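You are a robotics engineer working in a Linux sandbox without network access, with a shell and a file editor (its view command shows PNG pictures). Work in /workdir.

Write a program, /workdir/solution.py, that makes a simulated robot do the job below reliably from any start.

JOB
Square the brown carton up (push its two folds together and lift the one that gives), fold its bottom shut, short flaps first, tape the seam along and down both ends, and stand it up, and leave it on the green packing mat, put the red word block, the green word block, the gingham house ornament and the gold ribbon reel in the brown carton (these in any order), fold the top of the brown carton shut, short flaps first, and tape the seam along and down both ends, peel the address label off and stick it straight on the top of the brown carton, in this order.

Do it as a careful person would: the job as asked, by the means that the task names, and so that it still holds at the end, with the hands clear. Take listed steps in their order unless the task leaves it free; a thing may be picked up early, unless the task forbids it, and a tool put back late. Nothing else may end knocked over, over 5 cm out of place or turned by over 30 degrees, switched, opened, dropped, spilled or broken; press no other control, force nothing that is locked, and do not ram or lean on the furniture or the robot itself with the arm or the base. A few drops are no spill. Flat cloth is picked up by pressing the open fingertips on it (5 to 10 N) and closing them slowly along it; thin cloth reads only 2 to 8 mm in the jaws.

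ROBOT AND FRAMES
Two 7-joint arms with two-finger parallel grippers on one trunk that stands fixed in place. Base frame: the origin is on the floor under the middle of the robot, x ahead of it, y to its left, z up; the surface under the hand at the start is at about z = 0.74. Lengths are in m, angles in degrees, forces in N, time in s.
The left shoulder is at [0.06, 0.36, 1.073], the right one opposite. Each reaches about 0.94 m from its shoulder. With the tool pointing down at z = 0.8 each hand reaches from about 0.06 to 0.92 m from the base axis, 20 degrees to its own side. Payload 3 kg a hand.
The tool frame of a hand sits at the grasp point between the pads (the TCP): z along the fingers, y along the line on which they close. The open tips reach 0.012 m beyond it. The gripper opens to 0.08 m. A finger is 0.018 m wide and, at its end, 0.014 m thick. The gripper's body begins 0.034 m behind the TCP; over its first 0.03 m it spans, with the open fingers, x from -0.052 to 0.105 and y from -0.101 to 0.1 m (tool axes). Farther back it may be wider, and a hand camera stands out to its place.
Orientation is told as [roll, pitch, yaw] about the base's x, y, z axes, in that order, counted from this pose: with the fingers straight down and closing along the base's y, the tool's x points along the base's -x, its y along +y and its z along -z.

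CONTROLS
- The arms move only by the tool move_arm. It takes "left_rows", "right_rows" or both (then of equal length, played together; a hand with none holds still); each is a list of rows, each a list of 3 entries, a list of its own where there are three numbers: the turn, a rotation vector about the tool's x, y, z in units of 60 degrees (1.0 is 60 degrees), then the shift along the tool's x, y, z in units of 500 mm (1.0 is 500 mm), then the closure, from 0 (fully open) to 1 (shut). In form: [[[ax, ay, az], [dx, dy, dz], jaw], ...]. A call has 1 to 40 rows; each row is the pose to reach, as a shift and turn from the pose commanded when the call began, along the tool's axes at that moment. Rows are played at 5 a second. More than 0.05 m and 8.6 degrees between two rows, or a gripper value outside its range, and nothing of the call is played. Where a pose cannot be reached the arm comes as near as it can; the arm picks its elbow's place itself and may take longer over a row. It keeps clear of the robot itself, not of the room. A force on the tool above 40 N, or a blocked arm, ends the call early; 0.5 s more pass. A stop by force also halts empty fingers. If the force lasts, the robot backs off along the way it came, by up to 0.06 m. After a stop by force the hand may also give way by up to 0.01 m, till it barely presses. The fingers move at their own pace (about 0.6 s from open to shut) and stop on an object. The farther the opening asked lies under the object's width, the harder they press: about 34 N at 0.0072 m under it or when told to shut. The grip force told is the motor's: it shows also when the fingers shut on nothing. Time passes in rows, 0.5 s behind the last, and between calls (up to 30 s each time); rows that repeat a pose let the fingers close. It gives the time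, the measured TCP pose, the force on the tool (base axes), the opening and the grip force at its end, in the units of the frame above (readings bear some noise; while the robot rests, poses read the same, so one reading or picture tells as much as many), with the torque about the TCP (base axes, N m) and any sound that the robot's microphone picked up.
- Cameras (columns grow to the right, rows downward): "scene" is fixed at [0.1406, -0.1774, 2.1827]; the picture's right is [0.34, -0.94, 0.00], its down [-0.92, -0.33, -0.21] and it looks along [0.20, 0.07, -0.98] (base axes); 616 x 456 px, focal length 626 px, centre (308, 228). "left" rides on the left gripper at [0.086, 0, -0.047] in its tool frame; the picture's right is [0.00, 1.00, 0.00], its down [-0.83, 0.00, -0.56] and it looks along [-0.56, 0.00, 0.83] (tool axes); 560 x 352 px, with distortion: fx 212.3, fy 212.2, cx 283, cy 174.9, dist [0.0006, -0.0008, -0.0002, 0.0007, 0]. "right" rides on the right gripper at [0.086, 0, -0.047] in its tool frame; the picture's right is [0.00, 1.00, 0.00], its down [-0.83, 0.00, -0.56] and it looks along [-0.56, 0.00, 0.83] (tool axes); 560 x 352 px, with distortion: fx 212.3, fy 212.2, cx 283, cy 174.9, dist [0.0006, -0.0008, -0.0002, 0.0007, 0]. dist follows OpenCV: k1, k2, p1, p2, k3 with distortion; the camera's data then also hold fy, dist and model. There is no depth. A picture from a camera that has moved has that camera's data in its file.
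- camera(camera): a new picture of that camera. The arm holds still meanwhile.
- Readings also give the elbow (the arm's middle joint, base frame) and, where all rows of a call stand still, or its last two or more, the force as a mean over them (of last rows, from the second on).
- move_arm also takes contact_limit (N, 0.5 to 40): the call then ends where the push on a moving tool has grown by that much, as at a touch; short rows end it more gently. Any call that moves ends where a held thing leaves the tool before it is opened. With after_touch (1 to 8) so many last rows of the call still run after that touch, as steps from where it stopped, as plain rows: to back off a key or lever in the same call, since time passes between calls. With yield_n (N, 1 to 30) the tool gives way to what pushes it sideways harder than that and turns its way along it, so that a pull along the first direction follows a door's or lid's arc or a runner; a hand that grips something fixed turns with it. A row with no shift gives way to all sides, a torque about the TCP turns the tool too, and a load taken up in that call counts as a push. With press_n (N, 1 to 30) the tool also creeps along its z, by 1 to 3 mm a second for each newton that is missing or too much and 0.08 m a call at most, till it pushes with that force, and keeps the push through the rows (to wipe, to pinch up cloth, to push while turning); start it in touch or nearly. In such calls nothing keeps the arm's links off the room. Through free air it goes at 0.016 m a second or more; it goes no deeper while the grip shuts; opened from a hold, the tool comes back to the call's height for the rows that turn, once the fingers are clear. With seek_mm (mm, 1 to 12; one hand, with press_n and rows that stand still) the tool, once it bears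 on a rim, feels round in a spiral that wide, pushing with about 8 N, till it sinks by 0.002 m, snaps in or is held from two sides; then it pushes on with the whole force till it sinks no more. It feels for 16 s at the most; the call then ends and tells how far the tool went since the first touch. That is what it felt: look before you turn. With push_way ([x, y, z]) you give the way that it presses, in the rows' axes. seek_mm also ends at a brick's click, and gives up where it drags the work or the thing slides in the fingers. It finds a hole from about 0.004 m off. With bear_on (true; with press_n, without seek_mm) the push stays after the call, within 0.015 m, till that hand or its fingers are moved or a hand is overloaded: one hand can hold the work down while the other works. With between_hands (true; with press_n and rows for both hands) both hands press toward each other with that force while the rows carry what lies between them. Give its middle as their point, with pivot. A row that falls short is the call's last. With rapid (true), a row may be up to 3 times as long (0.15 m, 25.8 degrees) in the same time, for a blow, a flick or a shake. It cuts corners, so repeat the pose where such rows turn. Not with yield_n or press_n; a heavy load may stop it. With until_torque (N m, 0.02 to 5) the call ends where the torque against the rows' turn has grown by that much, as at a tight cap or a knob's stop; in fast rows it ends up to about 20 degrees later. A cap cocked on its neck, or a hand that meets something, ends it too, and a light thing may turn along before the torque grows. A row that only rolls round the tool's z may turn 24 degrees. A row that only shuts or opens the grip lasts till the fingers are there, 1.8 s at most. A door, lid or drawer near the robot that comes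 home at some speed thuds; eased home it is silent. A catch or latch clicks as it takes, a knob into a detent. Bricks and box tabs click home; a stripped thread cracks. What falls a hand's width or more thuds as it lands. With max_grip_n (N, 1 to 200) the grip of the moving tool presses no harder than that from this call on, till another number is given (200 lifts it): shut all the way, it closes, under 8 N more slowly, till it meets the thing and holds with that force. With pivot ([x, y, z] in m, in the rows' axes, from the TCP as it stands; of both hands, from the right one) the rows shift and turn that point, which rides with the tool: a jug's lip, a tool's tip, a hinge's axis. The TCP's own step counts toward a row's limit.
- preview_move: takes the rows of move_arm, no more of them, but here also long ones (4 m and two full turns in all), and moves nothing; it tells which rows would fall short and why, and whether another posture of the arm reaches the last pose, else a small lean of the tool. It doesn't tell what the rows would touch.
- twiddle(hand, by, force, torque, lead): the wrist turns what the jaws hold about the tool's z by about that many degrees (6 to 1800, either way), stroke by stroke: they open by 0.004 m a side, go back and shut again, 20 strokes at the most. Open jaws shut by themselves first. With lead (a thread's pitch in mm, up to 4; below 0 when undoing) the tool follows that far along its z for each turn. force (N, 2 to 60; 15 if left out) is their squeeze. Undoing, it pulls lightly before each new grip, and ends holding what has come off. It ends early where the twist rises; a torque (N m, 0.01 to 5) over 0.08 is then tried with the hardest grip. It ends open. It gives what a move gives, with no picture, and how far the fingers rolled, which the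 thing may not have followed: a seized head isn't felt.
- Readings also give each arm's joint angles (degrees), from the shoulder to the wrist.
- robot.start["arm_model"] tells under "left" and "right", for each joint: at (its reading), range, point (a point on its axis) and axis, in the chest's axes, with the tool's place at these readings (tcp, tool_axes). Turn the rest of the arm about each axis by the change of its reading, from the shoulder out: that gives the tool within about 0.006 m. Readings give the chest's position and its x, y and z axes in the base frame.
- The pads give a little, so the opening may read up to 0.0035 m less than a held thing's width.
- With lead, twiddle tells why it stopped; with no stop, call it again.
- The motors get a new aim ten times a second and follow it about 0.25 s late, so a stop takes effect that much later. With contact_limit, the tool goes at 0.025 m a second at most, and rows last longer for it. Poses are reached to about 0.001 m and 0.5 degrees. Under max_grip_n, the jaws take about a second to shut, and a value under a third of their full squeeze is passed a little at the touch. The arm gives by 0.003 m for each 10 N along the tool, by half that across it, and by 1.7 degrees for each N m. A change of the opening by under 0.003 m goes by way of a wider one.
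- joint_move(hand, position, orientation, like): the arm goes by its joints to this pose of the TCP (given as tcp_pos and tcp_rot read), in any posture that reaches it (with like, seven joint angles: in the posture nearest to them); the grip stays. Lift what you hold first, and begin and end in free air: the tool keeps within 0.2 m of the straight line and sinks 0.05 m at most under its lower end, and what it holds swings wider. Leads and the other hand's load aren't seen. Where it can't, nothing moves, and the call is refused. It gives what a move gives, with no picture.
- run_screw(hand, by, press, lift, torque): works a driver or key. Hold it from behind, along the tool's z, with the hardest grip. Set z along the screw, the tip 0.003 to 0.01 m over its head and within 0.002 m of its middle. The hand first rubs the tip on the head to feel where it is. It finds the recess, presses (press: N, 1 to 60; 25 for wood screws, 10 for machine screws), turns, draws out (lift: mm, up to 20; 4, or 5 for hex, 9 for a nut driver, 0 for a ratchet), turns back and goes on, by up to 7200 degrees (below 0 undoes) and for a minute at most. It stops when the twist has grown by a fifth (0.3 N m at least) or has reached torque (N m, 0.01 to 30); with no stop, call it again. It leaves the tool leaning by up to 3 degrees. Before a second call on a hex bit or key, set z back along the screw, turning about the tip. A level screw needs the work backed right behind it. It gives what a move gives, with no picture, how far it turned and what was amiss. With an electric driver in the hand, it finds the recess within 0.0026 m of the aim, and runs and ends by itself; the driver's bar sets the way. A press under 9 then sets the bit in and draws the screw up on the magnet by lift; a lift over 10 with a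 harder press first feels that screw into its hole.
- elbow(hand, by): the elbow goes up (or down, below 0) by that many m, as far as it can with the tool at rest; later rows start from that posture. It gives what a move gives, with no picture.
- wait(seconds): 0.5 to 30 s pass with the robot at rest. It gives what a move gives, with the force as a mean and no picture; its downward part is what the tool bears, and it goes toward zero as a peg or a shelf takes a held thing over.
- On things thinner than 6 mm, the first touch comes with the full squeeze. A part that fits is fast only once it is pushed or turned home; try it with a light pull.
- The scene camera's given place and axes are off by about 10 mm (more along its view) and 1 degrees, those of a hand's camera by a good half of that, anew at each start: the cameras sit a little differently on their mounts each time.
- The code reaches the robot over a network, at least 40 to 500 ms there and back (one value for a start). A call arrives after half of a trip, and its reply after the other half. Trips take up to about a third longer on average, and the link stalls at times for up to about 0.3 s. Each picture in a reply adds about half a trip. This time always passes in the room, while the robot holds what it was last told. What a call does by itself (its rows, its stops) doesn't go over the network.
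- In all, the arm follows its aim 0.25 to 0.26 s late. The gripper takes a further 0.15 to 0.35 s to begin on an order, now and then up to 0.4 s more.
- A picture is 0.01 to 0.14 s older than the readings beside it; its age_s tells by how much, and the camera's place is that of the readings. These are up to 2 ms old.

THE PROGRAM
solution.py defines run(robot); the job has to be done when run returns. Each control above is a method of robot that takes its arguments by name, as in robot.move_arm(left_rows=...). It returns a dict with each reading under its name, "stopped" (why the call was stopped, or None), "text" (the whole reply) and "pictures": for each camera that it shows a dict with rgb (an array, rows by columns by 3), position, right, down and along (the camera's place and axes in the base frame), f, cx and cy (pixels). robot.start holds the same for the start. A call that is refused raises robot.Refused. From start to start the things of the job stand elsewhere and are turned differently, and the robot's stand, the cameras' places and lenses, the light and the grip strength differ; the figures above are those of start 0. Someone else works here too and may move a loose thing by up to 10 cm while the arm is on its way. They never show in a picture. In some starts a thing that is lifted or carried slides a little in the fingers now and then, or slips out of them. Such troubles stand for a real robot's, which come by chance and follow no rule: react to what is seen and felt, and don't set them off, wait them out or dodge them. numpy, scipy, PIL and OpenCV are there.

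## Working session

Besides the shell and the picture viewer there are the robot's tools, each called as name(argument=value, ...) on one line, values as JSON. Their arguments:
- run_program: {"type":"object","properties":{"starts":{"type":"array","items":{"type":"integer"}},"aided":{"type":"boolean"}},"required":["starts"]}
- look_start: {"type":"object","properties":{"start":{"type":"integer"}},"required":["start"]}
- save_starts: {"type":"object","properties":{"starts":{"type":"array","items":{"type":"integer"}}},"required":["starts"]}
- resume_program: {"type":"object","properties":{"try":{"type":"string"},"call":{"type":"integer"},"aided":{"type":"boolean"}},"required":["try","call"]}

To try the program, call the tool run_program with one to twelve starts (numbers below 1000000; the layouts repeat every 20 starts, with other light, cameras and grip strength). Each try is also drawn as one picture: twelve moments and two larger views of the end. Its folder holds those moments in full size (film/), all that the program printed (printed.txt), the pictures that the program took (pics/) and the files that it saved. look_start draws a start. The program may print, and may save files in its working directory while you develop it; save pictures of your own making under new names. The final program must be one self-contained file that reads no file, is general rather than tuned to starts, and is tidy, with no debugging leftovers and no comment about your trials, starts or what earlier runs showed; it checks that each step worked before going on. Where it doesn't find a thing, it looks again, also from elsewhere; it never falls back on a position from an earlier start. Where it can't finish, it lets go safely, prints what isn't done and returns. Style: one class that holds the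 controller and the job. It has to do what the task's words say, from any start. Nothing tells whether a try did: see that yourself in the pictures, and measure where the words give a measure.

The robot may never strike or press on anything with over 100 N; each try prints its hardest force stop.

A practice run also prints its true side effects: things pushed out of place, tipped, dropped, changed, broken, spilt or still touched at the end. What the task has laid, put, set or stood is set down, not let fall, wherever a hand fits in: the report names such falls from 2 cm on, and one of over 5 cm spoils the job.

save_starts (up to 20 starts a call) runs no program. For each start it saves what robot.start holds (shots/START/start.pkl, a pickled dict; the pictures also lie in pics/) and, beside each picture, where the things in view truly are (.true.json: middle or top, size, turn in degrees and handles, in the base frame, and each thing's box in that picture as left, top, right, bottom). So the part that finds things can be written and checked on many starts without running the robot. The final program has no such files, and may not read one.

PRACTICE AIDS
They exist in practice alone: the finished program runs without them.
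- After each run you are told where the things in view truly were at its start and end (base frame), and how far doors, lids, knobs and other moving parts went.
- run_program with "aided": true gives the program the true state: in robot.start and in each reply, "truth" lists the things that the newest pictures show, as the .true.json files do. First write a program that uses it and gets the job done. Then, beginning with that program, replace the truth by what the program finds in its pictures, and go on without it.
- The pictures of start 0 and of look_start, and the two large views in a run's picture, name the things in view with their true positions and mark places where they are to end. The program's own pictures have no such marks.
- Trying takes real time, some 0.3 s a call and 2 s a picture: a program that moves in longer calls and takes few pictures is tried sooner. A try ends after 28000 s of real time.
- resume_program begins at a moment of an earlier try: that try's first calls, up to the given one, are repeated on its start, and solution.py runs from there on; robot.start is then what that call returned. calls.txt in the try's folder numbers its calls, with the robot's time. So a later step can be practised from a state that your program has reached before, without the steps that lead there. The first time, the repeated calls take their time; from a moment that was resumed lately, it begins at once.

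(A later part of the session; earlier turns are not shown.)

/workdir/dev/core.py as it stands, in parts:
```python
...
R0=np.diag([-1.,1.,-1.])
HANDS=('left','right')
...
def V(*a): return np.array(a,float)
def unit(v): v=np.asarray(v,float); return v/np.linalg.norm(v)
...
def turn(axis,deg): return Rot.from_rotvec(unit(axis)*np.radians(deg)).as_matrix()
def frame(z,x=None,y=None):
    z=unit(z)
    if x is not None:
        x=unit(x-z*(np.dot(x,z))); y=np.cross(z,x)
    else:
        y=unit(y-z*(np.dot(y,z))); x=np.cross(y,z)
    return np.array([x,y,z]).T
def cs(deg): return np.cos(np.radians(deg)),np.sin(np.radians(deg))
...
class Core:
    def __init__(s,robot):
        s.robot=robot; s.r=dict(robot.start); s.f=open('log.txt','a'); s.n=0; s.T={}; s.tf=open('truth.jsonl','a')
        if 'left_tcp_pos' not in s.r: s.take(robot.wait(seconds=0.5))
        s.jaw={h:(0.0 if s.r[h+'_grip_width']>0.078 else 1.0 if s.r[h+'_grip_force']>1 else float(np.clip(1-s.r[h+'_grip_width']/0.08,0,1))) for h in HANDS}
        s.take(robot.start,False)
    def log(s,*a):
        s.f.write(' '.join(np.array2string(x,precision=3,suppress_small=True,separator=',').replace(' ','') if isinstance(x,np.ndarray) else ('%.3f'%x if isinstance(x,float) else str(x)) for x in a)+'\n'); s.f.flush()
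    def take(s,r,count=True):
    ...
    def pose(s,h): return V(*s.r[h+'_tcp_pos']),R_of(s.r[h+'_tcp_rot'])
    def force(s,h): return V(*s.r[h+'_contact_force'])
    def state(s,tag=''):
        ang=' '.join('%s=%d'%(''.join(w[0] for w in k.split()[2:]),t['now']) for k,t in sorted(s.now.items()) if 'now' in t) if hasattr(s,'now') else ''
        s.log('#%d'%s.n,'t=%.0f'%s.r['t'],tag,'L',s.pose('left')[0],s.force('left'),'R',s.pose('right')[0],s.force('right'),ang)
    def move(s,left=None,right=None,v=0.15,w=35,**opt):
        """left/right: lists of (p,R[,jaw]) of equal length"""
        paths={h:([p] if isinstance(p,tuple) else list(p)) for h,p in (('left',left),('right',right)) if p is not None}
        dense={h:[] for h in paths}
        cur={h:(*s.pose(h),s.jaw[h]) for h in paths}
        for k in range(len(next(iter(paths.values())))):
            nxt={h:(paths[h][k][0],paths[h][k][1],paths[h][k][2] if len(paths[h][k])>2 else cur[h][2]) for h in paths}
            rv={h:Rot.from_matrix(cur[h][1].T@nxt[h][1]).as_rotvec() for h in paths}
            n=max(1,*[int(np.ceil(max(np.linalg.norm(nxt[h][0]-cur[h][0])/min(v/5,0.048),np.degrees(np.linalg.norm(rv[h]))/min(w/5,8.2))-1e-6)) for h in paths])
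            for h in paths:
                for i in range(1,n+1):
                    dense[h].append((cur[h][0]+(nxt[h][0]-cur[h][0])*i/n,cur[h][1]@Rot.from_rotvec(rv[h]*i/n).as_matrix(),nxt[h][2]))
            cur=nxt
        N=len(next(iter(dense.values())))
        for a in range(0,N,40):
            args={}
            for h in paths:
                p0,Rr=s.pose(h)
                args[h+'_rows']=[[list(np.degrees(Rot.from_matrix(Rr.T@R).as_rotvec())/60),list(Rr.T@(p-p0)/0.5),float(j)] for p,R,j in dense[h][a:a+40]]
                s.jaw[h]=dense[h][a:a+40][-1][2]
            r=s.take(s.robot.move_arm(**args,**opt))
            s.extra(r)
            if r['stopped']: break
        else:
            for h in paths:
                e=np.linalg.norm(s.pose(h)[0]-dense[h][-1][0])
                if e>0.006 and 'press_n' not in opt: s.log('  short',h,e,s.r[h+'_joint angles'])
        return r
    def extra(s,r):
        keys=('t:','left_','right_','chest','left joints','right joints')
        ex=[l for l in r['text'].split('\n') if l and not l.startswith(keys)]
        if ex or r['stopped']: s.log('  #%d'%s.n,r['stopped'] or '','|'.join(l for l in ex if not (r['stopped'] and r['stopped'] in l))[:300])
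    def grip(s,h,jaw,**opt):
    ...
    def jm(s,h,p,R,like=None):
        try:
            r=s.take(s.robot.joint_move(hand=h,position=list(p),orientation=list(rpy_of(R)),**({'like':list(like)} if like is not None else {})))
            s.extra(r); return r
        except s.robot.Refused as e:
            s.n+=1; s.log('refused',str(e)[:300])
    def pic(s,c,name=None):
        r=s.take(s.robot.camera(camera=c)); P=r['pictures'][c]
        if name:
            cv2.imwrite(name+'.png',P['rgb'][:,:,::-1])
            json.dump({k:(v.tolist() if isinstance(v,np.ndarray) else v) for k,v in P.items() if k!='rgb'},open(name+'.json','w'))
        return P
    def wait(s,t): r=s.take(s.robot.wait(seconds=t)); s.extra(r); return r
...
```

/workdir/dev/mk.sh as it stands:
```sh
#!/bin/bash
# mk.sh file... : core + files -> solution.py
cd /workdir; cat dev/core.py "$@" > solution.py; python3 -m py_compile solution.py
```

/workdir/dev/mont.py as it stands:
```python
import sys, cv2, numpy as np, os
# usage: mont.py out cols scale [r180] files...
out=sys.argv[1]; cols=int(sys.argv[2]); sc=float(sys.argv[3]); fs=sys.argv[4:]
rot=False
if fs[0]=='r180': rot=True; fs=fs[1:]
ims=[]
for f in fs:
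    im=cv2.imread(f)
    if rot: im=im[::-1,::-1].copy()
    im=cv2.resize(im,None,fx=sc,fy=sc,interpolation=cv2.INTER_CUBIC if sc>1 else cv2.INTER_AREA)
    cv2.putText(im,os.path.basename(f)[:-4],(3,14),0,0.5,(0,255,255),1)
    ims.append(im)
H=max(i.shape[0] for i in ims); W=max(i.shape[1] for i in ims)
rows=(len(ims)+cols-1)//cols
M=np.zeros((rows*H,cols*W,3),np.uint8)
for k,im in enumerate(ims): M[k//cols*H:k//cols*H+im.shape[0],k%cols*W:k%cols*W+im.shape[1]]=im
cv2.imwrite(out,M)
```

View /workdir/view/a.png

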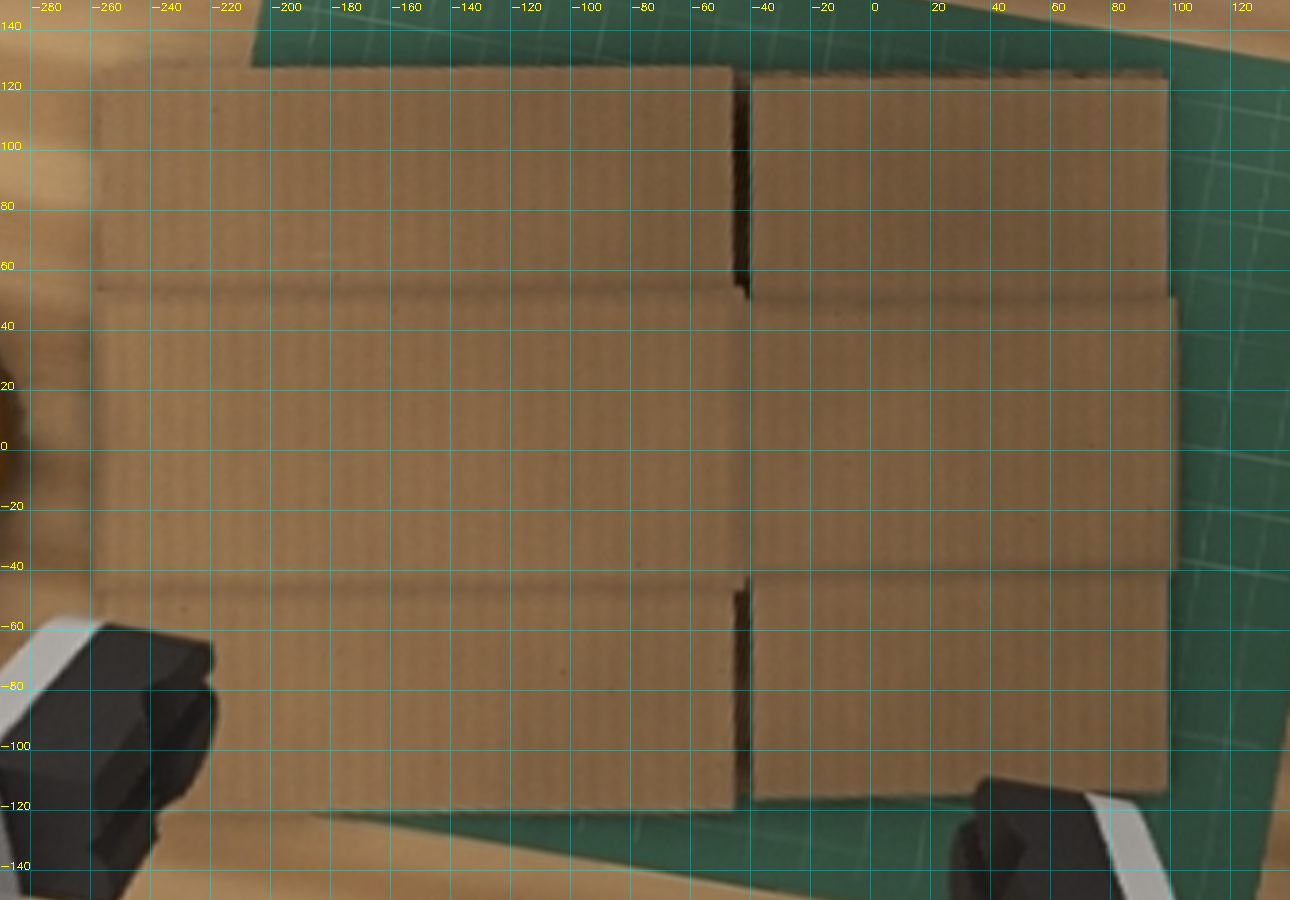

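```bash
cd /workdir; cat >> dev/core.py <<'EOF'
    def cartonT(s):
        """true pose of the flat/lying carton from the back wall + left wall pivots"""
        a=V(*s.T['brown carton back wall']['pivot']); b=V(*s.T['brown carton left wall']['pivot'])
        u=unit(a-b); return a,b,u
EOF
cat > dev/e2.py <<'EOF'
def run(robot):
    c=Core(robot)
    c.move(left=(V(0.45,0.40,1.05),R0),right=(V(0.45,-0.55,1.05),R0),v=0.24)
    c.pic('scene'); c.state()
    a,b,u=c.cartonT()
    mid=b+u*0.038; mid[2]=0.74
    R=frame(-Z,y=-u)
    c.move(right=[(mid+Z*0.2,R),(mid+Z*0.035,R)],v=0.24)
    c.move(right=(mid+Z*0.01,R),contact_limit=5); c.state('touch')
    z=c.pose('right')[0][2]
    c.move(right=(V(0.45,-0.183,z),R0),v=0.05,w=10,press_n=5); c.state('dragged')
    c.move(right=[(V(0.45,-0.183,0.9),R0),(V(0.45,-0.45,0.9),R0)],v=0.24); c.state()
    a,b,u=c.cartonT(); c.log(a,b,u)
    u[2]=0; v=np.cross(Z,u); o=b-0.04*u; o[2]=0.74
    def P(a,b,z): return o+a*u+b*v+z*Z
    def tool(inward,t): # tilted outward by t, camera outward
        cc,ss=cs(t); return frame(inward*ss-Z*cc,x=-inward)
    def tcp(tip,R): return tip-R@V(-0.009,0,0.012)
    RL=tool(u,10); RR=tool(-u,10)
    c.move(left=(tcp(P(-0.125,0,0.15),RL),RL,0.4),right=(tcp(P(0.27,0,0.15),RR),RR,0.4),v=0.24,w=40)
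    c.log(c.r['left_joint angles'],c.r['right_joint angles'])
    c.move(left=(tcp(P(-0.125,0,0.005),RL),RL,0.4),right=(tcp(P(0.27,0,0.005),RR),RR,0.4)); c.state('down')
    c.move(left=(tcp(P(-0.104,0,0.005),RL),RL),v=0.05); c.state('left in')
    c.move(right=(tcp(P(0.24,0,0.005),RR),RR),contact_limit=3); c.state('right in')
    c.pic('scene','s0')
    a,b,_=c.cartonT(); c.log(a,b)
    L,W=0.218,0.147
    tip0=c.pose('right')[0]+RR@V(-0.009,0,0.012)
    def tip(th):
        cc,ss=cs(th); return tip0+u*W*(cc-1)+Z*W*ss
    for th0,th1 in ((0,10),(10,20),(20,30)):
        d=c.pose('right')[0]-tcp(tip(th0),RR)
        c.move(right=[(tcp(tip(t),RR)+d,RR) for t in np.linspace(th0,th1,6)[1:]],v=0.03,press_n=3,push_way=list(RR.T@-u)); c.state('lift %d'%th1)
    c.pic('scene','s1')
EOF
dev/mk.sh dev/e2.py
```

```text
(no output)
```

run_program(starts=[0], aided=true)

```text
start 0: the program ran to its end; ended at 29 s after 15 calls; force stops 1, the hardest at 40 N; side effects: none; picture: runs/004_start0/film.png
truly, at the start (base frame, m): green packing mat top [0.466, -0.185, 0.74], turned -90.0 degrees; red word block middle [0.48, 0.197, 0.758], turned 6.0 degrees; brown carton inside top [0.416, -0.161, 0.818], turned -80.0 degrees; green word block middle [0.363, 0.28, 0.758], turned -130.0 degrees; gingham house ornament middle [0.381, 0.039, 0.751], turned -166.0 degrees; gold ribbon reel middle [0.38, 0.152, 0.754], turned 53.0 degrees; address label middle [0.611, 0.14, 0.815], turned -110.0 degrees; label feeder middle [0.647, 0.127, 0.777], turned -110.0 degrees; brown carton back top flap middle [0.574, -0.286, 0.751], turned to 0.0 degrees (shut 90.0, open 0.0); brown carton back wall middle [0.486, -0.301, 0.751], turned to 178.0 degrees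 (shut 90.0, open 0.0); red tape gun middle [0.491, -0.519, 0.769], turned 24.0 degrees; brown carton back bottom flap middle [0.399, -0.316, 0.751], turned to 0.0 degrees (shut 90.0, open 0.0); brown carton front top flap middle [0.548, -0.138, 0.742], turned to 0.0 degrees (shut 90.0, open 0.0); carton leaflet middle [0.868, -0.276, 0.873], turned -83.0 degrees; brown carton left top flap middle [0.538, -0.104, 0.748], turned to 0.0 degrees (shut 90.0, open 0.0); brown carton left wall middle [0.454, -0.119, 0.748], turned to 2.0 degrees (shut 90.0, open 0.0)
truly, at the end (base frame, m): green packing mat top [0.466, -0.185, 0.74], turned -90.0 degrees; red word block middle [0.48, 0.197, 0.758], turned 6.0 degrees; brown carton inside top [0.406, -0.111, 0.818], turned -87.0 degrees; green word block middle [0.363, 0.28, 0.758], turned -130.0 degrees; gingham house ornament middle [0.375, 0.033, 0.751], turned -171.0 degrees; gold ribbon reel middle [0.38, 0.152, 0.754], turned 53.0 degrees; address label middle [0.611, 0.14, 0.815], turned -110.0 degrees; brown carton left wall middle [0.449, -0.074, 0.748], turned to 2.0 degrees (shut 90.0, open 0.0); brown carton right wall middle [0.46, -0.294, 0.744], turned to 2.0 degrees (shut 90.0, open 0.0); brown carton left bottom flap middle [0.364, -0.078, 0.748], turned to 0.0 degrees (shut 90.0, open 0.0); brown carton left top flap middle [0.534, -0.069, 0.748], turned to 0.0 degrees (shut 90.0, open 0.0); brown carton back wall middle [0.458, -0.258, 0.751], turned to 178.0 degrees (shut 90.0, open 0.0); brown carton right top flap middle [0.545, -0.289, 0.744], turned to -0.0 degrees (shut 90.0, open 0.0); brown carton right bottom flap middle [0.375, -0.298, 0.744], turned to -0.0 degrees (shut 90.0, open 0.0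); brown carton front bottom flap middle [0.362, -0.113, 0.742], turned to 0.1 degrees (shut 90.0, open 0.0); brown carton back top flap middle [0.547, -0.254, 0.751], turned to 0.0 degrees (shut 90.0, open 0.0)
truly, parts that move: brown carton back top flap turns from 90 (shut) to 0 (open) degrees: 0 at the start, 0 to 0 on the way, 0 at the end; brown carton back wall turns from 90 (shut) to 0 (open) degrees: 178 at the start, 178 to 178 on the way, 178 at the end; brown carton back bottom flap turns from 90 (shut) to 0 (open) degrees: 0 at the start, 0 to 0 on the way, 0 at the end; brown carton front top flap turns from 90 (shut) to 0 (open) degrees: 0 at the start, 0 to 0.1 on the way, 0.1 at the end; brown carton left top flap turns from 90 (shut) to 0 (open) degrees: 0 at the start, 0 to 0 on the way, 0 at the end; brown carton left wall turns from 90 (shut) to 0 (open) degrees: 2 at the start, 2 to 2 on the way, 2 at the end; brown carton front bottom flap turns from 90 (shut) to 0 (open) degrees: 0 at the start, 0 to 0.1 on the way, 0.1 at the end; brown carton left bottom flap turns from 90 (shut) to 0 (open) degrees: 0 at the start, 0 to 0 on the way, 0 at the end
```

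```bash
cd /workdir; cat > dev/last.sh <<'EOF'
#!/bin/bash
d=$(ls -d /workdir/runs/* | sort | tail -1); rm -f /workdir/last; ln -s $d /workdir/last; echo $d; cut -c1-${1:-220} $d/log.txt
EOF
chmod +x dev/last.sh; dev/last.sh
```

```text
/workdir/runs/004_start0
#2 t=3  L [0.45,0.398,1.05] [0.5,0.5,-0.3] R [0.449,-0.548,1.05] [-1.,-0.4,0.] bbf=0 btf=0 bw=178
  #4 stopped in row 1 (right hand): the force on the tool changed by as much as was asked; the commanded pose now lies on the row's line, as far along as the tool got 
#4 t=9 touch L [0.45,0.399,1.05] [0.1,0.3,-0.2] R [0.473,-0.232,0.765] [0.9,1.9,2.4] bbf=0 btf=0 bw=178 fbf=0 ftf=0 lbf=0 ltf=0 lw=2
#5 t=11 dragged L [0.45,0.398,1.05] [0.2,0.,-1.] R [0.449,-0.183,0.765] [0.5,-0.9,2.5] bbf=0 btf=0 bw=178 fbf=0 ftf=0 lbf=0 ltf=0 lw=2
  short right 0.007 [2.6, -5.1, -15.9, 155.2, -2.7, 29.6, -11.2]
#6 t=14  L [0.45,0.398,1.05] [0.,-1.1,0.1] R [0.455,-0.45,0.895] [0.8,0.9,-0.4] bbf=0 btf=0 bw=178 fbf=0 ftf=0 lbf=0 ltf=0 lw=2
[0.464,-0.368,0.749] [0.452,-0.149,0.749] [0.055,-0.999,0.]
[31.2, 6.9, 9.0, 140.4, 14.0, 26.7, -59.0] [15.7, -6.3, -22.3, 153.8, 12.8, 34.7, -110.3]
#8 t=20 down L [0.445,0.026,0.757] [0.1,-0.6,12.7] R [0.467,-0.389,0.759] [0.8,1.,9.5] bbf=0 btf=0 bw=178 fbf=0 ftf=0 lbf=0 ltf=0 lw=2
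  #9 stopped in row 3 (left hand): the force on the tool passed its limit at 40 N (the readings are from after the stop); the commanded pose is now the measured one stops so far: 1, the hardest at 40 N
#9 t=21 left in L [0.442,0.014,0.754] [1.1,0.,-0.3] R [0.466,-0.389,0.759] [0.1,0.,1.3] bbf=0 btf=0 bw=178 fbf=0 ftf=0 lbf=0 ltf=0 lw=2
  #10 stopped in row 1 (right hand): the force on the tool changed by as much as was asked; the commanded pose now lies on the row's line, as far along as the tool got stops so far: 1, the hardest at 40 N
#10 t=23 right in L [0.442,0.015,0.754] [0.,-0.4,0.] R [0.466,-0.389,0.759] [-0.8,-0.1,1.7] bbf=0 btf=0 bw=178 fbf=0 ftf=0 lbf=0 ltf=0 lw=2
[0.464,-0.368,0.749] [0.452,-0.149,0.749]
  #12  stops so far: 1, the hardest at 40 N
#12 t=25 lift 10 L [0.442,0.015,0.754] [0.,-0.5,-0.7] R [0.466,-0.382,0.784] [0.,0.9,-0.1] bbf=0 btf=0 bw=178 fbf=0 ftf=0 lbf=0 ltf=0 lw=2
  #13  stops so far: 1, the hardest at 40 N
#13 t=27 lift 20 L [0.442,0.015,0.754] [-0.7,0.3,-0.5] R [0.466,-0.371,0.808] [0.3,-0.6,-0.4] bbf=0 btf=0 bw=178 fbf=0 ftf=0 lbf=0 ltf=0 lw=2
  #14  stops so far: 1, the hardest at 40 N
#14 t=29 lift 30 L [0.442,0.015,0.754] [0.8,0.7,-0.1] R [0.465,-0.355,0.832] [0.2,0.9,-0.1] bbf=0 btf=0 bw=178 fbf=0 ftf=0 lbf=0 ltf=0 lw=2
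```

```bash
cd /workdir; cat > dev/e2.py <<'EOF'
def run(robot):
    c=Core(robot)
    c.move(left=(V(0.45,0.40,1.05),R0),right=(V(0.45,-0.55,1.05),R0),v=0.24)
    c.pic('scene'); c.state()
    a,b,u=c.cartonT()
    mid=b+u*0.038; mid[2]=0.74
    R=frame(-Z,y=-u)
    c.move(right=[(mid+Z*0.2,R),(mid+Z*0.035,R)],v=0.24)
    c.move(right=(mid+Z*0.01,R),contact_limit=5); c.state('touch')
    z=c.pose('right')[0][2]
    c.move(right=(V(0.46,-0.195,z),turn(Z,-3)@R0),v=0.05,w=10,press_n=5); c.state('dragged')
    c.move(right=[(V(0.46,-0.195,0.9),R0),(V(0.5,-0.45,0.93),R0)],v=0.24); c.state()
    a,b,u=c.cartonT(); c.log(a,b,u)
    u[2]=0; v=np.cross(Z,u); o=b-0.04*u; o[2]=0.74
    def P(a,b,z): return o+a*u+b*v+z*Z
    def tool(inward,t,s): # tilted outward by t, camera outward (s=-1) or inward
        cc,ss=cs(t); return frame(inward*ss-Z*cc,x=s*inward)
    def tcp(tip,R,s): return tip-R@V(s*0.009,0,0.012)
    RL=tool(u,10,-1); RR=tool(-u,10,1)
    c.move(left=(tcp(P(-0.125,0,0.15),RL,-1),RL,0.8),right=(tcp(P(0.27,0,0.15),RR,1),RR,0.8),v=0.24,w=40)
    c.log(c.r['left_joint angles'],c.r['right_joint angles'])
    c.move(left=(tcp(P(-0.125,0,0.006),RL,-1),RL),right=(tcp(P(0.27,0,0.006),RR,1),RR)); c.state('down')
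    c.move(left=(tcp(P(-0.104,0,0.006),RL,-1),RL),v=0.05); c.state('left in')
    c.move(right=(tcp(P(0.24,0,0.006),RR,1),RR),contact_limit=3); c.state('right in')
    c.pic('scene','s0')
    a,b,_=c.cartonT(); c.log(a,b)
    L,W=0.218,0.147
    tip0=c.pose('right')[0]+RR@V(0.009,0,0.012)
    def tip(th):
        cc,ss=cs(th); return tip0+u*W*(cc-1)+Z*W*ss
    for th0,th1 in ((0,10),(10,20),(20,30)):
        d=c.pose('right')[0]-tcp(tip(th0),RR,1)
        c.move(right=[(tcp(tip(t),RR,1)+d,RR) for t in np.linspace(th0,th1,6)[1:]],v=0.03,press_n=3,push_way=list(RR.T@-u)); c.state('lift %d'%th1)
    c.pic('scene','s1')
EOF
dev/mk.sh dev/e2.py
```

```text
(no output)
```

run_program(starts=[0], aided=true)

```text
start 0: the program ran to its end; ended at 28 s after 15 calls; force stops 0; side effects: none; picture: runs/005_start0/film.png
truly, at the start (base frame, m): green packing mat top [0.466, -0.185, 0.74], turned -90.0 degrees; red word block middle [0.48, 0.197, 0.758], turned 6.0 degrees; brown carton inside top [0.416, -0.161, 0.818], turned -80.0 degrees; green word block middle [0.363, 0.28, 0.758], turned -130.0 degrees; gingham house ornament middle [0.381, 0.039, 0.751], turned -166.0 degrees; gold ribbon reel middle [0.38, 0.152, 0.754], turned 53.0 degrees; address label middle [0.611, 0.14, 0.815], turned -110.0 degrees; label feeder middle [0.647, 0.127, 0.777], turned -110.0 degrees; brown carton back top flap middle [0.574, -0.286, 0.751], turned to 0.0 degrees (shut 90.0, open 0.0); brown carton back wall middle [0.486, -0.301, 0.751], turned to 178.0 degrees (shut 90.0, open 0.0); red tape gun middle [0.491, -0.519, 0.769], turned 24.0 degrees; brown carton back bottom flap middle [0.399, -0.316, 0.751], turned to 0.0 degrees (shut 90.0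, open 0.0); brown carton front top flap middle [0.548, -0.138, 0.742], turned to 0.0 degrees (shut 90.0, open 0.0); carton leaflet middle [0.868, -0.276, 0.873], turned -83.0 degrees; brown carton left top flap middle [0.538, -0.104, 0.748], turned to 0.0 degrees (shut 90.0, open 0.0); brown carton left wall middle [0.454, -0.119, 0.748], turned to 2.0 degrees (shut 90.0, open 0.0)
truly, at the end (base frame, m): green packing mat top [0.466, -0.185, 0.74], turned -90.0 degrees; red word block middle [0.48, 0.197, 0.758], turned 6.0 degrees; brown carton inside top [0.417, -0.133, 0.818], turned -86.0 degrees; green word block middle [0.363, 0.28, 0.758], turned -130.0 degrees; address label middle [0.611, 0.14, 0.815], turned -110.0 degrees; brown carton left wall middle [0.459, -0.095, 0.748], turned to 2.0 degrees (shut 90.0, open 0.0); brown carton left bottom flap middle [0.374, -0.102, 0.748], turned to 0.0 degrees (shut 90.0, open 0.0); brown carton left top flap middle [0.544, -0.089, 0.748], turned to 0.0 degrees (shut 90.0, open 0.0); brown carton back wall middle [0.473, -0.28, 0.751], turned to 178.0 degrees (shut 90.0, open 0.0); brown carton front bottom flap middle [0.373, -0.137, 0.742], turned to 0.0 degrees (shut 90.0, open 0.0); brown carton front top flap middle [0.55, -0.123, 0.742], turned to 0.0 degrees (shut 90.0, open 0.0); brown carton back bottom flap middle [0.384, -0.286, 0.751], turned to 0.0 degrees (shut 90.0, open 0.0); brown carton back top flap middle [0.562, -0.273, 0.751], turned to 0.0 degrees (shut 90.0, open 0.0); red tape gun middle [0.492, -0.521, 0.769], turned 24.0 degrees; label feeder middle [0.647, 0.127, 0.777], turned -110.0 degrees; carton leaflet middle [0.868, -0.276, 0.873], turned -83.0 degrees
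truly, parts that move: brown carton back top flap turns from 90 (shut) to 0 (open) degrees: 0 at the start, 0 to 0 on the way, 0 at the end; brown carton back wall turns from 90 (shut) to 0 (open) degrees: 178 at the start, 178 to 178 on the way, 178 at the end; brown carton back bottom flap turns from 90 (shut) to 0 (open) degrees: 0 at the start, 0 to 0 on the way, 0 at the end; brown carton front top flap turns from 90 (shut) to 0 (open) degrees: 0 at the start, 0 to 0 on the way, 0 at the end; brown carton left top flap turns from 90 (shut) to 0 (open) degrees: 0 at the start, 0 to 0 on the way, 0 at the end; brown carton left wall turns from 90 (shut) to 0 (open) degrees: 2 at the start, 2 to 2 on the way, 2 at the end; brown carton front bottom flap turns from 90 (shut) to 0 (open) degrees: 0 at the start, 0 to 0 on the way, 0 at the end; brown carton left bottom flap turns from 90 (shut) to 0 (open) degrees: 0 at the start, 0 to 0 on the way, 0 at the end
```

```bash
cd /workdir; dev/last.sh
```

```text
/workdir/runs/005_start0
#2 t=2  L [0.45,0.398,1.05] [0.9,0.5,-0.6] R [0.448,-0.549,1.05] [0.1,1.2,0.1] bbf=0 btf=0 bw=178
  #4 stopped in row 1 (right hand): the force on the tool changed by as much as was asked; the commanded pose now lies on the row's line, as far along as the tool got 
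#4 t=7 touch L [0.449,0.398,1.05] [-0.2,0.3,-0.2] R [0.473,-0.233,0.765] [-0.7,-0.7,0.5] bbf=0 btf=0 bw=178 fbf=0 ftf=0 lbf=0 ltf=0 lw=2
#5 t=10 dragged L [0.449,0.398,1.05] [-0.1,0.,-0.5] R [0.461,-0.195,0.764] [1.6,-1.7,5.7] bbf=0 btf=0 bw=178 fbf=0 ftf=0 lbf=0 ltf=0 lw=2
  short right 0.007 [0.6, -2.0, -12.3, 145.6, -0.1, 36.5, -11.7]
#6 t=13  L [0.45,0.398,1.05] [1.1,0.1,-0.2] R [0.504,-0.451,0.924] [0.1,-0.3,-0.1] bbf=0 btf=0 bw=178 fbf=0 ftf=0 ltf=0 lw=2
[0.48,-0.384,0.749] [0.464,-0.164,0.749] [0.073,-0.997,0.]
[30.4, 9.3, 10.5, 137.0, 11.9, 27.3, -55.2] [0.6, -3.2, -8.6, 150.2, 15.8, 36.3, 65.0]
#8 t=18 down L [0.452,0.012,0.754] [-4.9,0.5,9.1] R [0.482,-0.405,0.758] [-1.8,-0.4,4.9] bbf=0 btf=0 bw=178 fbf=0 ftf=0 lbf=0 ltf=0 lw=2
#9 t=20 left in L [0.452,-0.009,0.756] [0.4,0.5,-0.4] R [0.482,-0.404,0.758] [-0.8,-0.1,3.1] bbf=0 btf=0 bw=178 fbf=0 ftf=0 lbf=0 ltf=0 lw=2
  #10 stopped in row 1 (right hand): the force on the tool changed by as much as was asked; the commanded pose now lies on the row's line, as far along as the tool got 
#10 t=21 right in L [0.452,-0.009,0.756] [0.1,0.1,0.1] R [0.482,-0.4,0.758] [1.6,0.5,2.9] bbf=0 btf=0 bw=178 fbf=0 ftf=0 lbf=0 ltf=0 lw=2
[0.481,-0.389,0.749] [0.464,-0.169,0.749]
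#12 t=24 lift 10 L [0.452,-0.008,0.756] [-0.2,3.2,-0.8] R [0.481,-0.397,0.782] [0.,-3.1,0.6] bbf=0 btf=0 bw=178 fbf=0 ftf=0 lbf=0 ltf=0 lw=2
#13 t=26 lift 20 L [0.452,-0.009,0.756] [-0.4,0.3,0.8] R [0.481,-0.389,0.807] [0.1,-0.3,-0.6] bbf=0 btf=0 bw=178 fbf=0 ftf=0 lbf=0 ltf=0 lw=2
#14 t=27 lift 30 L [0.452,-0.009,0.756] [0.6,-0.2,0.4] R [0.48,-0.373,0.83] [0.2,0.4,-0.4] bbf=0 btf=0 bw=178 fbf=0 ftf=0 lbf=0 ltf=0 lw=2
```

```bash
cd /workdir/last; python3 -c "
import json
for l in open('truth.jsonl'):
    d=json.loads(l); print(d['n'],d['t'],[''.join(w[0] for w in t['name'].split())+('*' if 'box' in t else '') for t in d['truth']])
" | tail -9; python3 ../dev/mont.py ../view/a.png 3 0.8 s0.png film/08* film/09* film/10*; ls film
```

```text
7 16.4 ['gpm', 'rwb', 'bci', 'gwb', 'gho', 'grr', 'al', 'rtg', 'bclw', 'bcbw', 'bcltf', 'bclbf', 'bcbbf', 'bcbtf', 'bcftf', 'bcfbf']
8 18.2 ['gpm', 'rwb', 'bci', 'gwb', 'gho', 'grr', 'al', 'bclw', 'rtg', 'bcbw', 'bcltf', 'bclbf', 'bcbtf', 'bcbbf', 'bcftf', 'bcfbf']
9 19.7 ['gpm', 'rwb', 'bci', 'gwb', 'gho', 'grr', 'al', 'bclw', 'rtg', 'bcltf', 'bclbf', 'bcbw', 'bcftf', 'bcfbf', 'bcbtf', 'bcbbf']
10 21.1 ['gpm', 'rwb', 'bci', 'gwb', 'gho', 'grr', 'al', 'bclw', 'rtg', 'bclbf', 'bcbw', 'bcltf', 'bcbbf', 'bcbtf', 'bcfbf', 'bcftf']
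11 21.1 ['gpm', 'rwb', 'bci', 'gwb', 'al', 'bclw', 'rtg', 'bclbf', 'bcbw', 'bcltf', 'bcbbf', 'bcbtf', 'bcfbf', 'bcftf', 'lf', 'cl']
12 23.6 ['gpm', 'rwb', 'bci', 'gwb', 'al', 'bclw', 'rtg', 'bclbf', 'bcltf', 'bcbw', 'bcfbf', 'bcftf', 'bcbbf', 'bcbtf', 'lf', 'cl']
13 25.5 ['gpm', 'rwb', 'bci', 'gwb', 'al', 'bclw', 'bclbf', 'bcltf', 'bcbw', 'rtg', 'bcfbf', 'bcftf', 'bcbbf', 'bcbtf', 'lf', 'cl']
14 27.4 ['gpm', 'rwb', 'bci', 'gwb', 'al', 'bclw', 'bclbf', 'bcltf', 'bcbw', 'bcfbf', 'bcbbf', 'bcftf', 'bcbtf', 'rtg', 'lf', 'cl']
15 27.4 ['gpm', 'rwb', 'bci', 'gwb', 'al', 'bclw', 'bclbf', 'bcltf', 'bcbw', 'bcfbf', 'bcftf', 'bcbbf', 'bcbtf', 'rtg', 'lf', 'cl']
00_0s.png
01_2s.png
02_2s.png
03_7s.png
04_13s.png
05_18s.png
06_18s.png
07_22s.png
08_27s.png
09_28s.png
10_28s.png
11_28s.png
python3.13: can't open file '/workdir/runs/005_start0/../dev/mont.py': [Errno 2] No such file or directory
```

View /workdir/view/a.png

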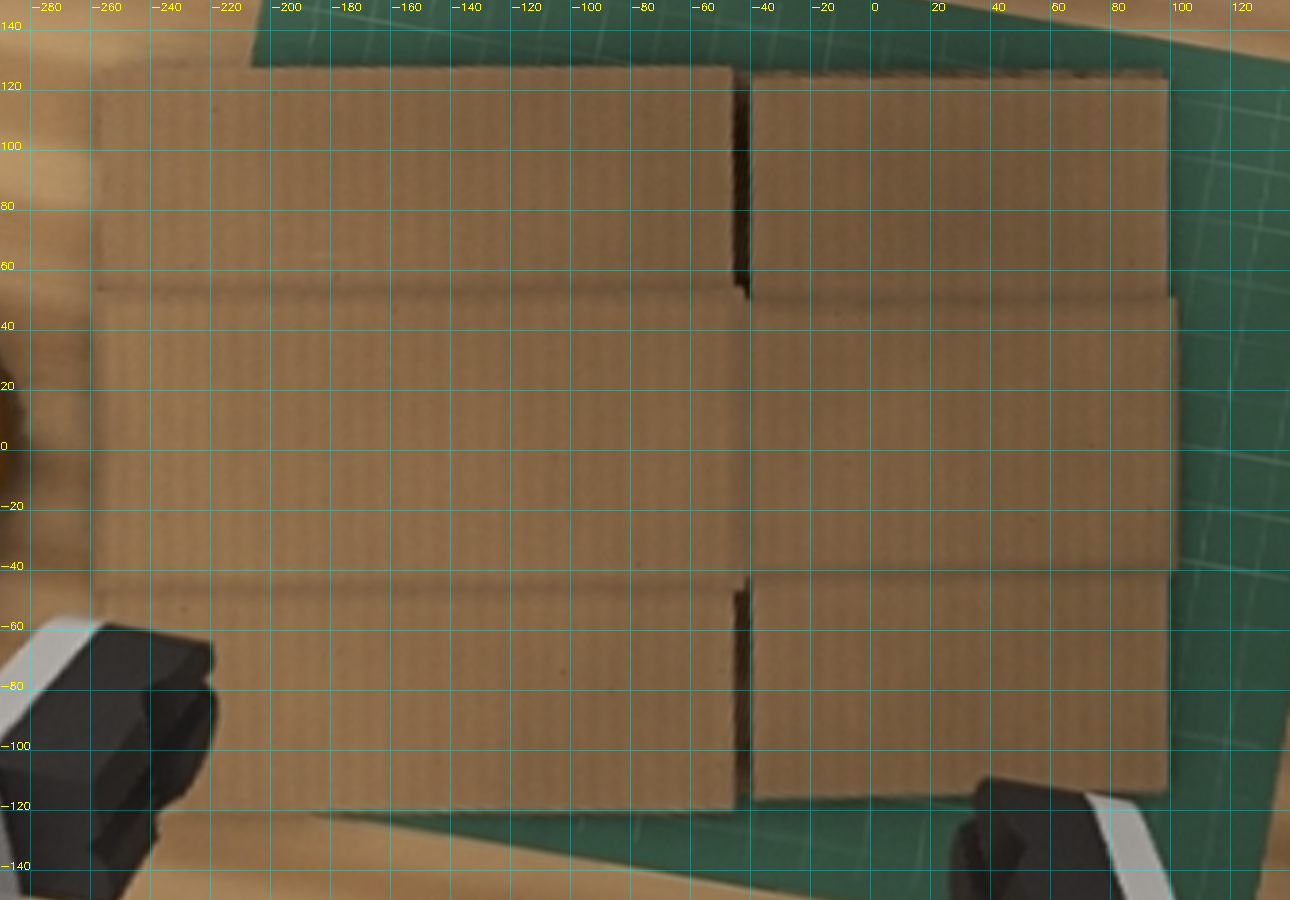

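```bash
cd /workdir/last; python3 -c "
import json
for l in open('truth.jsonl'):
    d=json.loads(l); T={t['name']:t for t in d['truth']}
    if d['n']>9: print(d['n'],T['brown carton back wall']['pivot'],T['brown carton left wall']['pivot'],T['brown carton left wall']['now'])
"; cat > /workdir/dev/m <<'EOF'
#!/bin/bash
# m cols scale files(relative to last run) -> view/a.png
cd /workdir/last; rm -f /workdir/view/a.png; python3 /workdir/dev/mont.py /workdir/view/a.png $@
EOF
chmod +x /workdir/dev/m
cd /workdir; python3 - <<'EOF'
s=open('dev/core.py').read()
s=s.replace("""        s.take(robot.start,False)
""","""        s.take(robot.start,False)
        s.cmd={h:s.pose(h) for h in HANDS}
""")
s=s.replace("cur={h:(*s.pose(h),s.jaw[h]) for h in paths}","cur={h:(*s.cmd[h],s.jaw[h]) for h in paths}")
s=s.replace("p0,Rr=s.pose(h)\n","p0,Rr=s.cmd[h]\n")
s=s.replace("""            s.extra(r)
            if r['stopped']: break
""","""            s.extra(r)
            for h in paths:
                if r['stopped'] or 'press_n' in opt or 'yield_n' in opt: s.sync(h)
                else: s.cmd[h]=dense[h][a:a+40][-1][:2]
            if r['stopped']: break
""")
s=s.replace("""    def extra(s,r):""","""    def sync(s,h):
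        p,R=s.pose(h); f=R.T@s.force(h)
        s.cmd[h]=(p-R@(f*V(0.00015,0.00015,0.0003)),R)
    def tip(s,h,off): p,R=s.pose(h); return p+R@off
    def extra(s,r):""")
s=s.replace("            s.extra(r); return r\n        except","            s.extra(r); s.cmd[h]=(V(*p),R) if not r['stopped'] else s.pose(h); return r\n        except")
s=s.replace("'|'.join(l for l in ex if not (r['stopped'] and r['stopped'] in l))[:300])","'|'.join(l for l in ex if not (r['stopped'] and r['stopped'] in l) and not l.startswith('stops so far'))[:300])")
s=s.replace("if ex or r['stopped']: s.log('  #%d'%s.n,r['stopped'] or '',","if [l for l in ex if not l.startswith('stops so far')] or r['stopped']: s.log('  #%d'%s.n,(r['stopped'] or '').split(';')[0].replace('the force on the tool ','')[:150],")
open('dev/core.py','w').write(s)
EOF
cat > dev/e3.py <<'EOF'
def run(robot):
    c=Core(robot); c.wait(0.5)
    a,b,u=c.cartonT(); v=np.cross(Z,u)
    p,R=c.pose('right'); c.state()
    c.move(right=(p+Z*0.002,R)); c.state()
    p=p+Z*0.002
    for i in range(14):
        c.move(right=(p-u*0.001*(i+1),R)); c.state(); c.log(c.T['brown carton back wall']['pivot'],c.T['brown carton left wall']['now'])
        if c.force('right')@u>25: break
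EOF
dev/mk.sh dev/e3.py
```

```text
10 [0.481, -0.389, 0.749] [0.464, -0.169, 0.749] 2.0
11 [0.481, -0.389, 0.749] [0.464, -0.169, 0.749] 2.0
12 [0.48, -0.387, 0.771] [0.464, -0.168, 0.758] 2.0
13 [0.481, -0.389, 0.749] [0.465, -0.17, 0.749] 2.0
14 [0.481, -0.389, 0.749] [0.465, -0.17, 0.749] 2.0
15 [0.481, -0.389, 0.749] [0.465, -0.17, 0.749] 2.0
```

resume_program(try="runs/005_start0", call=10, aided=true)

```text
start 0: the program ran to its end; ended at 39 s after 16 calls; force stops 0; side effects: order right is still touched; order back is still touched; order left is still touched; picture: runs/006_start0/film.png
truly, at the start (base frame, m): green packing mat top [0.466, -0.185, 0.74], turned -90.0 degrees; red word block middle [0.48, 0.197, 0.758], turned 6.0 degrees; brown carton inside top [0.416, -0.161, 0.818], turned -80.0 degrees; green word block middle [0.363, 0.28, 0.758], turned -130.0 degrees; gingham house ornament middle [0.381, 0.039, 0.751], turned -166.0 degrees; gold ribbon reel middle [0.38, 0.152, 0.754], turned 53.0 degrees; address label middle [0.611, 0.14, 0.815], turned -110.0 degrees; label feeder middle [0.647, 0.127, 0.777], turned -110.0 degrees; brown carton back top flap middle [0.574, -0.286, 0.751], turned to 0.0 degrees (shut 90.0, open 0.0); brown carton back wall middle [0.486, -0.301, 0.751], turned to 178.0 degrees (shut 90.0, open 0.0); red tape gun middle [0.491, -0.519, 0.769], turned 24.0 degrees; brown carton back bottom flap middle [0.399, -0.316, 0.751], turned to 0.0 degrees (shut 90.0, open 0.0); brown carton front top flap middle [0.548, -0.138, 0.742], turned to 0.0 degrees (shut 90.0, open 0.0); carton leaflet middle [0.868, -0.276, 0.873], turned -83.0 degrees; brown carton left top flap middle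 [0.538, -0.104, 0.748], turned to 0.0 degrees (shut 90.0, open 0.0); brown carton left wall middle [0.454, -0.119, 0.748], turned to 2.0 degrees (shut 90.0, open 0.0)
truly, at the end (base frame, m): green packing mat top [0.466, -0.185, 0.74], turned -90.0 degrees; red word block middle [0.48, 0.197, 0.758], turned 6.0 degrees; brown carton inside top [0.417, -0.126, 0.819], turned -86.0 degrees; green word block middle [0.363, 0.28, 0.758], turned -130.0 degrees; address label middle [0.611, 0.14, 0.815], turned -110.0 degrees; brown carton left wall middle [0.459, -0.088, 0.748], turned to 2.0 degrees (shut 90.0, open 0.0); brown carton left bottom flap middle [0.374, -0.094, 0.748], turned to 0.0 degrees (shut 90.0, open 0.0); red tape gun middle [0.492, -0.521, 0.769], turned 24.0 degrees; brown carton left top flap middle [0.544, -0.082, 0.748], turned to 0.0 degrees (shut 90.0, open 0.0); brown carton back wall middle [0.473, -0.272, 0.751], turned to 178.0 degrees (shut 90.0, open 0.0); brown carton back bottom flap middle [0.384, -0.279, 0.751], turned to 0.0 degrees (shut 90.0, open 0.0); brown carton front bottom flap middle [0.373, -0.129, 0.742], turned to 0.0 degrees (shut 90.0, open 0.0); brown carton front top flap middle [0.55, -0.116, 0.742], turned to 0.0 degrees (shut 90.0, open 0.0); brown carton back top flap middle [0.561, -0.266, 0.751], turned to 0.0 degrees (shut 90.0, open 0.0); label feeder middle [0.647, 0.127, 0.777], turned -110.0 degrees; carton leaflet middle [0.868, -0.276, 0.873], turned -83.0 degrees
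truly, parts that move: brown carton back top flap turns from 90 (shut) to 0 (open) degrees: 0 at the start, 0 to 0 on the way, 0 at the end; brown carton back wall turns from 90 (shut) to 0 (open) degrees: 178 at the start, 178 to 178 on the way, 178 at the end; brown carton back bottom flap turns from 90 (shut) to 0 (open) degrees: 0 at the start, 0 to 0 on the way, 0 at the end; brown carton front top flap turns from 90 (shut) to 0 (open) degrees: 0 at the start, 0 to 0 on the way, 0 at the end; brown carton left top flap turns from 90 (shut) to 0 (open) degrees: 0 at the start, 0 to 0 on the way, 0 at the end; brown carton left wall turns from 90 (shut) to 0 (open) degrees: 2 at the start, 2 to 2 on the way, 2 at the end; brown carton front bottom flap turns from 90 (shut) to 0 (open) degrees: 0 at the start, 0 to 0 on the way, 0 at the end; brown carton left bottom flap turns from 90 (shut) to 0 (open) degrees: 0 at the start, 0 to 0 on the way, 0 at the end
```

```bash
cd /workdir; dev/last.sh | sed 's/bbf.*//'
```

```text
/workdir/runs/006_start0
#1 t=22  L [0.452,-0.009,0.756] [0.3,0.4,0.4] R [0.482,-0.4,0.758] [0.6,1.5,4.2] 
#2 t=24  L [0.452,-0.009,0.756] [-0.6,1.,0.2] R [0.481,-0.4,0.758] [0.8,0.7,1.3] 
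#3 t=25  L [0.452,-0.009,0.756] [-0.4,0.1,0.] R [0.481,-0.401,0.758] [0.1,1.9,1.4] 
[0.481, -0.389, 0.749] 2.000
#4 t=26  L [0.452,-0.009,0.756] [-0.3,0.2,-0.1] R [0.481,-0.399,0.758] [1.1,-1.9,2.6] 
[0.481, -0.388, 0.748] 2.000
#5 t=27  L [0.452,-0.008,0.755] [-0.3,2.5,-0.6] R [0.481,-0.398,0.758] [-0.8,-2.5,3.] 
[0.481, -0.388, 0.748] 2.000
#6 t=28  L [0.452,-0.008,0.756] [-0.8,3.4,0.] R [0.481,-0.398,0.758] [1.6,-5.3,3.1] 
[0.481, -0.387, 0.748] 2.000
#7 t=29  L [0.452,-0.007,0.755] [-1.1,4.8,-1.] R [0.48,-0.397,0.758] [0.5,-5.8,0.7] 
[0.48, -0.386, 0.749] 2.000
#8 t=30  L [0.452,-0.007,0.755] [-0.5,7.3,0.5] R [0.48,-0.397,0.758] [0.7,-7.7,1.7] 
[0.481, -0.386, 0.748] 2.000
#9 t=31  L [0.452,-0.007,0.755] [-1.2,6.6,-0.4] R [0.48,-0.397,0.758] [0.2,-7.9,1.] 
[0.481, -0.386, 0.749] 2.000
#10 t=32  L [0.452,-0.006,0.755] [-0.7,8.7,0.3] R [0.48,-0.396,0.758] [1.2,-9.2,-0.8] 
[0.481, -0.385, 0.749] 2.000
#11 t=33  L [0.452,-0.006,0.755] [-0.7,9.7,-0.1] R [0.481,-0.395,0.758] [0.2,-10.4,1.5] 
[0.481, -0.385, 0.749] 2.000
#12 t=34  L [0.452,-0.005,0.755] [0.1,12.,0.5] R [0.48,-0.395,0.758] [0.6,-9.6,1.4] 
[0.48, -0.384, 0.749] 2.000
#13 t=36  L [0.452,-0.005,0.755] [-1.1,11.,-0.2] R [0.48,-0.394,0.758] [0.8,-12.2,1.9] 
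[0.48, -0.384, 0.749] 2.000
  short right 0.006 [-1.9, 22.7, -0.1, 145.9, 38.3, 15.5, 46.7]
#14 t=37  L [0.452,-0.004,0.755] [-1.3,14.,0.9] R [0.48,-0.393,0.759] [1.3,-14.9,2.3] 
[0.48, -0.383, 0.749] 2.000
  short right 0.007 [-1.8, 22.6, -0.1, 146.0, 38.3, 15.5, 46.7]
#15 t=38  L [0.452,-0.004,0.755] [-1.2,14.7,0.7] R [0.48,-0.393,0.759] [1.1,-15.9,0.3] 
[0.48, -0.383, 0.749] 2.000
  short right 0.007 [-1.7, 22.7, -0.1, 145.9, 38.3, 15.4, 46.9]
#16 t=39  L [0.452,-0.003,0.755] [-2.,16.7,2.] R [0.48,-0.393,0.758] [1.7,-17.8,2.4] 
[0.481, -0.382, 0.749] 2.000
```

```bash
cd /workdir; tail -2 last/calls.txt; cat > dev/e3.py <<'EOF'
def run(robot):
    c=Core(robot); c.wait(0.5)
    a,b,u=c.cartonT(); v=np.cross(Z,u)
    p,R=c.pose('right'); c.state()
    def st():
        r=c.wait(0.5)
        c.log('#%d'%c.n,c.pose('right')[0],V(*r['left_mean force']),V(*r['right_mean force']),c.T['brown carton back wall']['pivot'],c.T['brown carton left wall']['pivot'],c.T['brown carton left wall']['now'])
    for i in range(10):
        p=c.cmd['right'][0]
        c.move(right=(p+Z*0.004-u*0.0003*i,R)); st()
    for i in range(10):
        th=c.T['brown carton left wall']['now']; cc,ss=cs(th+2)
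        p=c.cmd['right'][0]
        c.move(right=(p+(Z*cc-u*ss)*0.010,R)); st()
EOF
dev/mk.sh dev/e3.py
```

```text
25 37.7 s move_arm
26 38.8 s move_arm
```

resume_program(try="runs/006_start0", call=24, aided=true)

```text
start 0: the program ran to its end; ended at 88 s after 41 calls; force stops 0; side effects: order right is still touched; order left is still touched; picture: runs/007_start0/film.png
truly, at the start (base frame, m): green packing mat top [0.466, -0.185, 0.74], turned -90.0 degrees; red word block middle [0.48, 0.197, 0.758], turned 6.0 degrees; brown carton inside top [0.416, -0.161, 0.818], turned -80.0 degrees; green word block middle [0.363, 0.28, 0.758], turned -130.0 degrees; gingham house ornament middle [0.381, 0.039, 0.751], turned -166.0 degrees; gold ribbon reel middle [0.38, 0.152, 0.754], turned 53.0 degrees; address label middle [0.611, 0.14, 0.815], turned -110.0 degrees; label feeder middle [0.647, 0.127, 0.777], turned -110.0 degrees; brown carton back top flap middle [0.574, -0.286, 0.751], turned to 0.0 degrees (shut 90.0, open 0.0); brown carton back wall middle [0.486, -0.301, 0.751], turned to 178.0 degrees (shut 90.0, open 0.0); red tape gun middle [0.491, -0.519, 0.769], turned 24.0 degrees; brown carton back bottom flap middle [0.399, -0.316, 0.751], turned to 0.0 degrees (shut 90.0, open 0.0); brown carton front top flap middle [0.548, -0.138, 0.742], turned to 0.0 degrees (shut 90.0, open 0.0); carton leaflet middle [0.868, -0.276, 0.873], turned -83.0 degrees; brown carton left top flap middle [0.538, -0.104, 0.748], turned to 0.0 degrees (shut 90.0, open 0.0); brown carton left wall middle [0.454, -0.119, 0.748], turned to 2.0 degrees (shut 90.0, open 0.0)
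truly, at the end (base frame, m): brown carton middle [0.462, -0.123, 0.742], turned -85.0 degrees; red word block middle [0.48, 0.197, 0.758], turned 6.0 degrees; green word block middle [0.363, 0.28, 0.758], turned -130.0 degrees; gingham house ornament middle [0.381, 0.039, 0.751], turned -166.0 degrees; address label middle [0.611, 0.14, 0.815], turned -110.0 degrees; brown carton left wall middle [0.456, -0.05, 0.809], turned to 59.5 degrees (shut 90.0, open 0.0); brown carton left bottom flap middle [0.371, -0.056, 0.809], turned to 0.0 degrees (shut 90.0, open 0.0); brown carton left top flap middle [0.54, -0.043, 0.809], turned to 0.0 degrees (shut 90.0, open 0.0); brown carton back wall middle [0.468, -0.199, 0.875], turned to 120.5 degrees (shut 90.0, open 0.0); brown carton right bottom flap middle [0.389, -0.279, 0.807], turned to -0.0 degrees (shut 90.0, open 0.0); brown carton right top flap middle [0.558, -0.265, 0.807], turned to -0.0 degrees (shut 90.0, open 0.0); brown carton back bottom flap middle [0.379, -0.206, 0.875], turned to 0.0 degrees (shut 90.0, open 0.0); brown carton back top flap middle [0.556, -0.192, 0.875], turned to 0.0 degrees (shut 90.0, open 0.0); brown carton front bottom flap middle [0.373, -0.13, 0.742], turned to 0.1 degrees (shut 90.0, open 0.0); brown carton front top flap middle [0.55, -0.116, 0.742], turned to 0.1 degrees (shut 90.0, open 0.0); red tape gun middle [0.492, -0.521, 0.769], turned 24.0 degrees
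truly, parts that move: brown carton back top flap turns from 90 (shut) to 0 (open) degrees: 0 at the start, 0 to 0 on the way, 0 at the end; brown carton back wall turns from 90 (shut) to 0 (open) degrees: 178 at the start, 120.5 to 178 on the way, 120.5 at the end; brown carton back bottom flap turns from 90 (shut) to 0 (open) degrees: 0 at the start, 0 to 0 on the way, 0 at the end; brown carton front top flap turns from 90 (shut) to 0 (open) degrees: 0 at the start, 0 to 0.1 on the way, 0.1 at the end; brown carton left top flap turns from 90 (shut) to 0 (open) degrees: 0 at the start, 0 to 0 on the way, 0 at the end; brown carton left wall turns from 90 (shut) to 0 (open) degrees: 2 at the start, 2 to 59.5 on the way, 59.5 at the end; brown carton left bottom flap turns from 90 (shut) to 0 (open) degrees: 0 at the start, 0 to 0 on the way, 0 at the end; brown carton front bottom flap turns from 90 (shut) to 0 (open) degrees: 0 at the start, 0 to 0.1 on the way, 0.1 at the end
```

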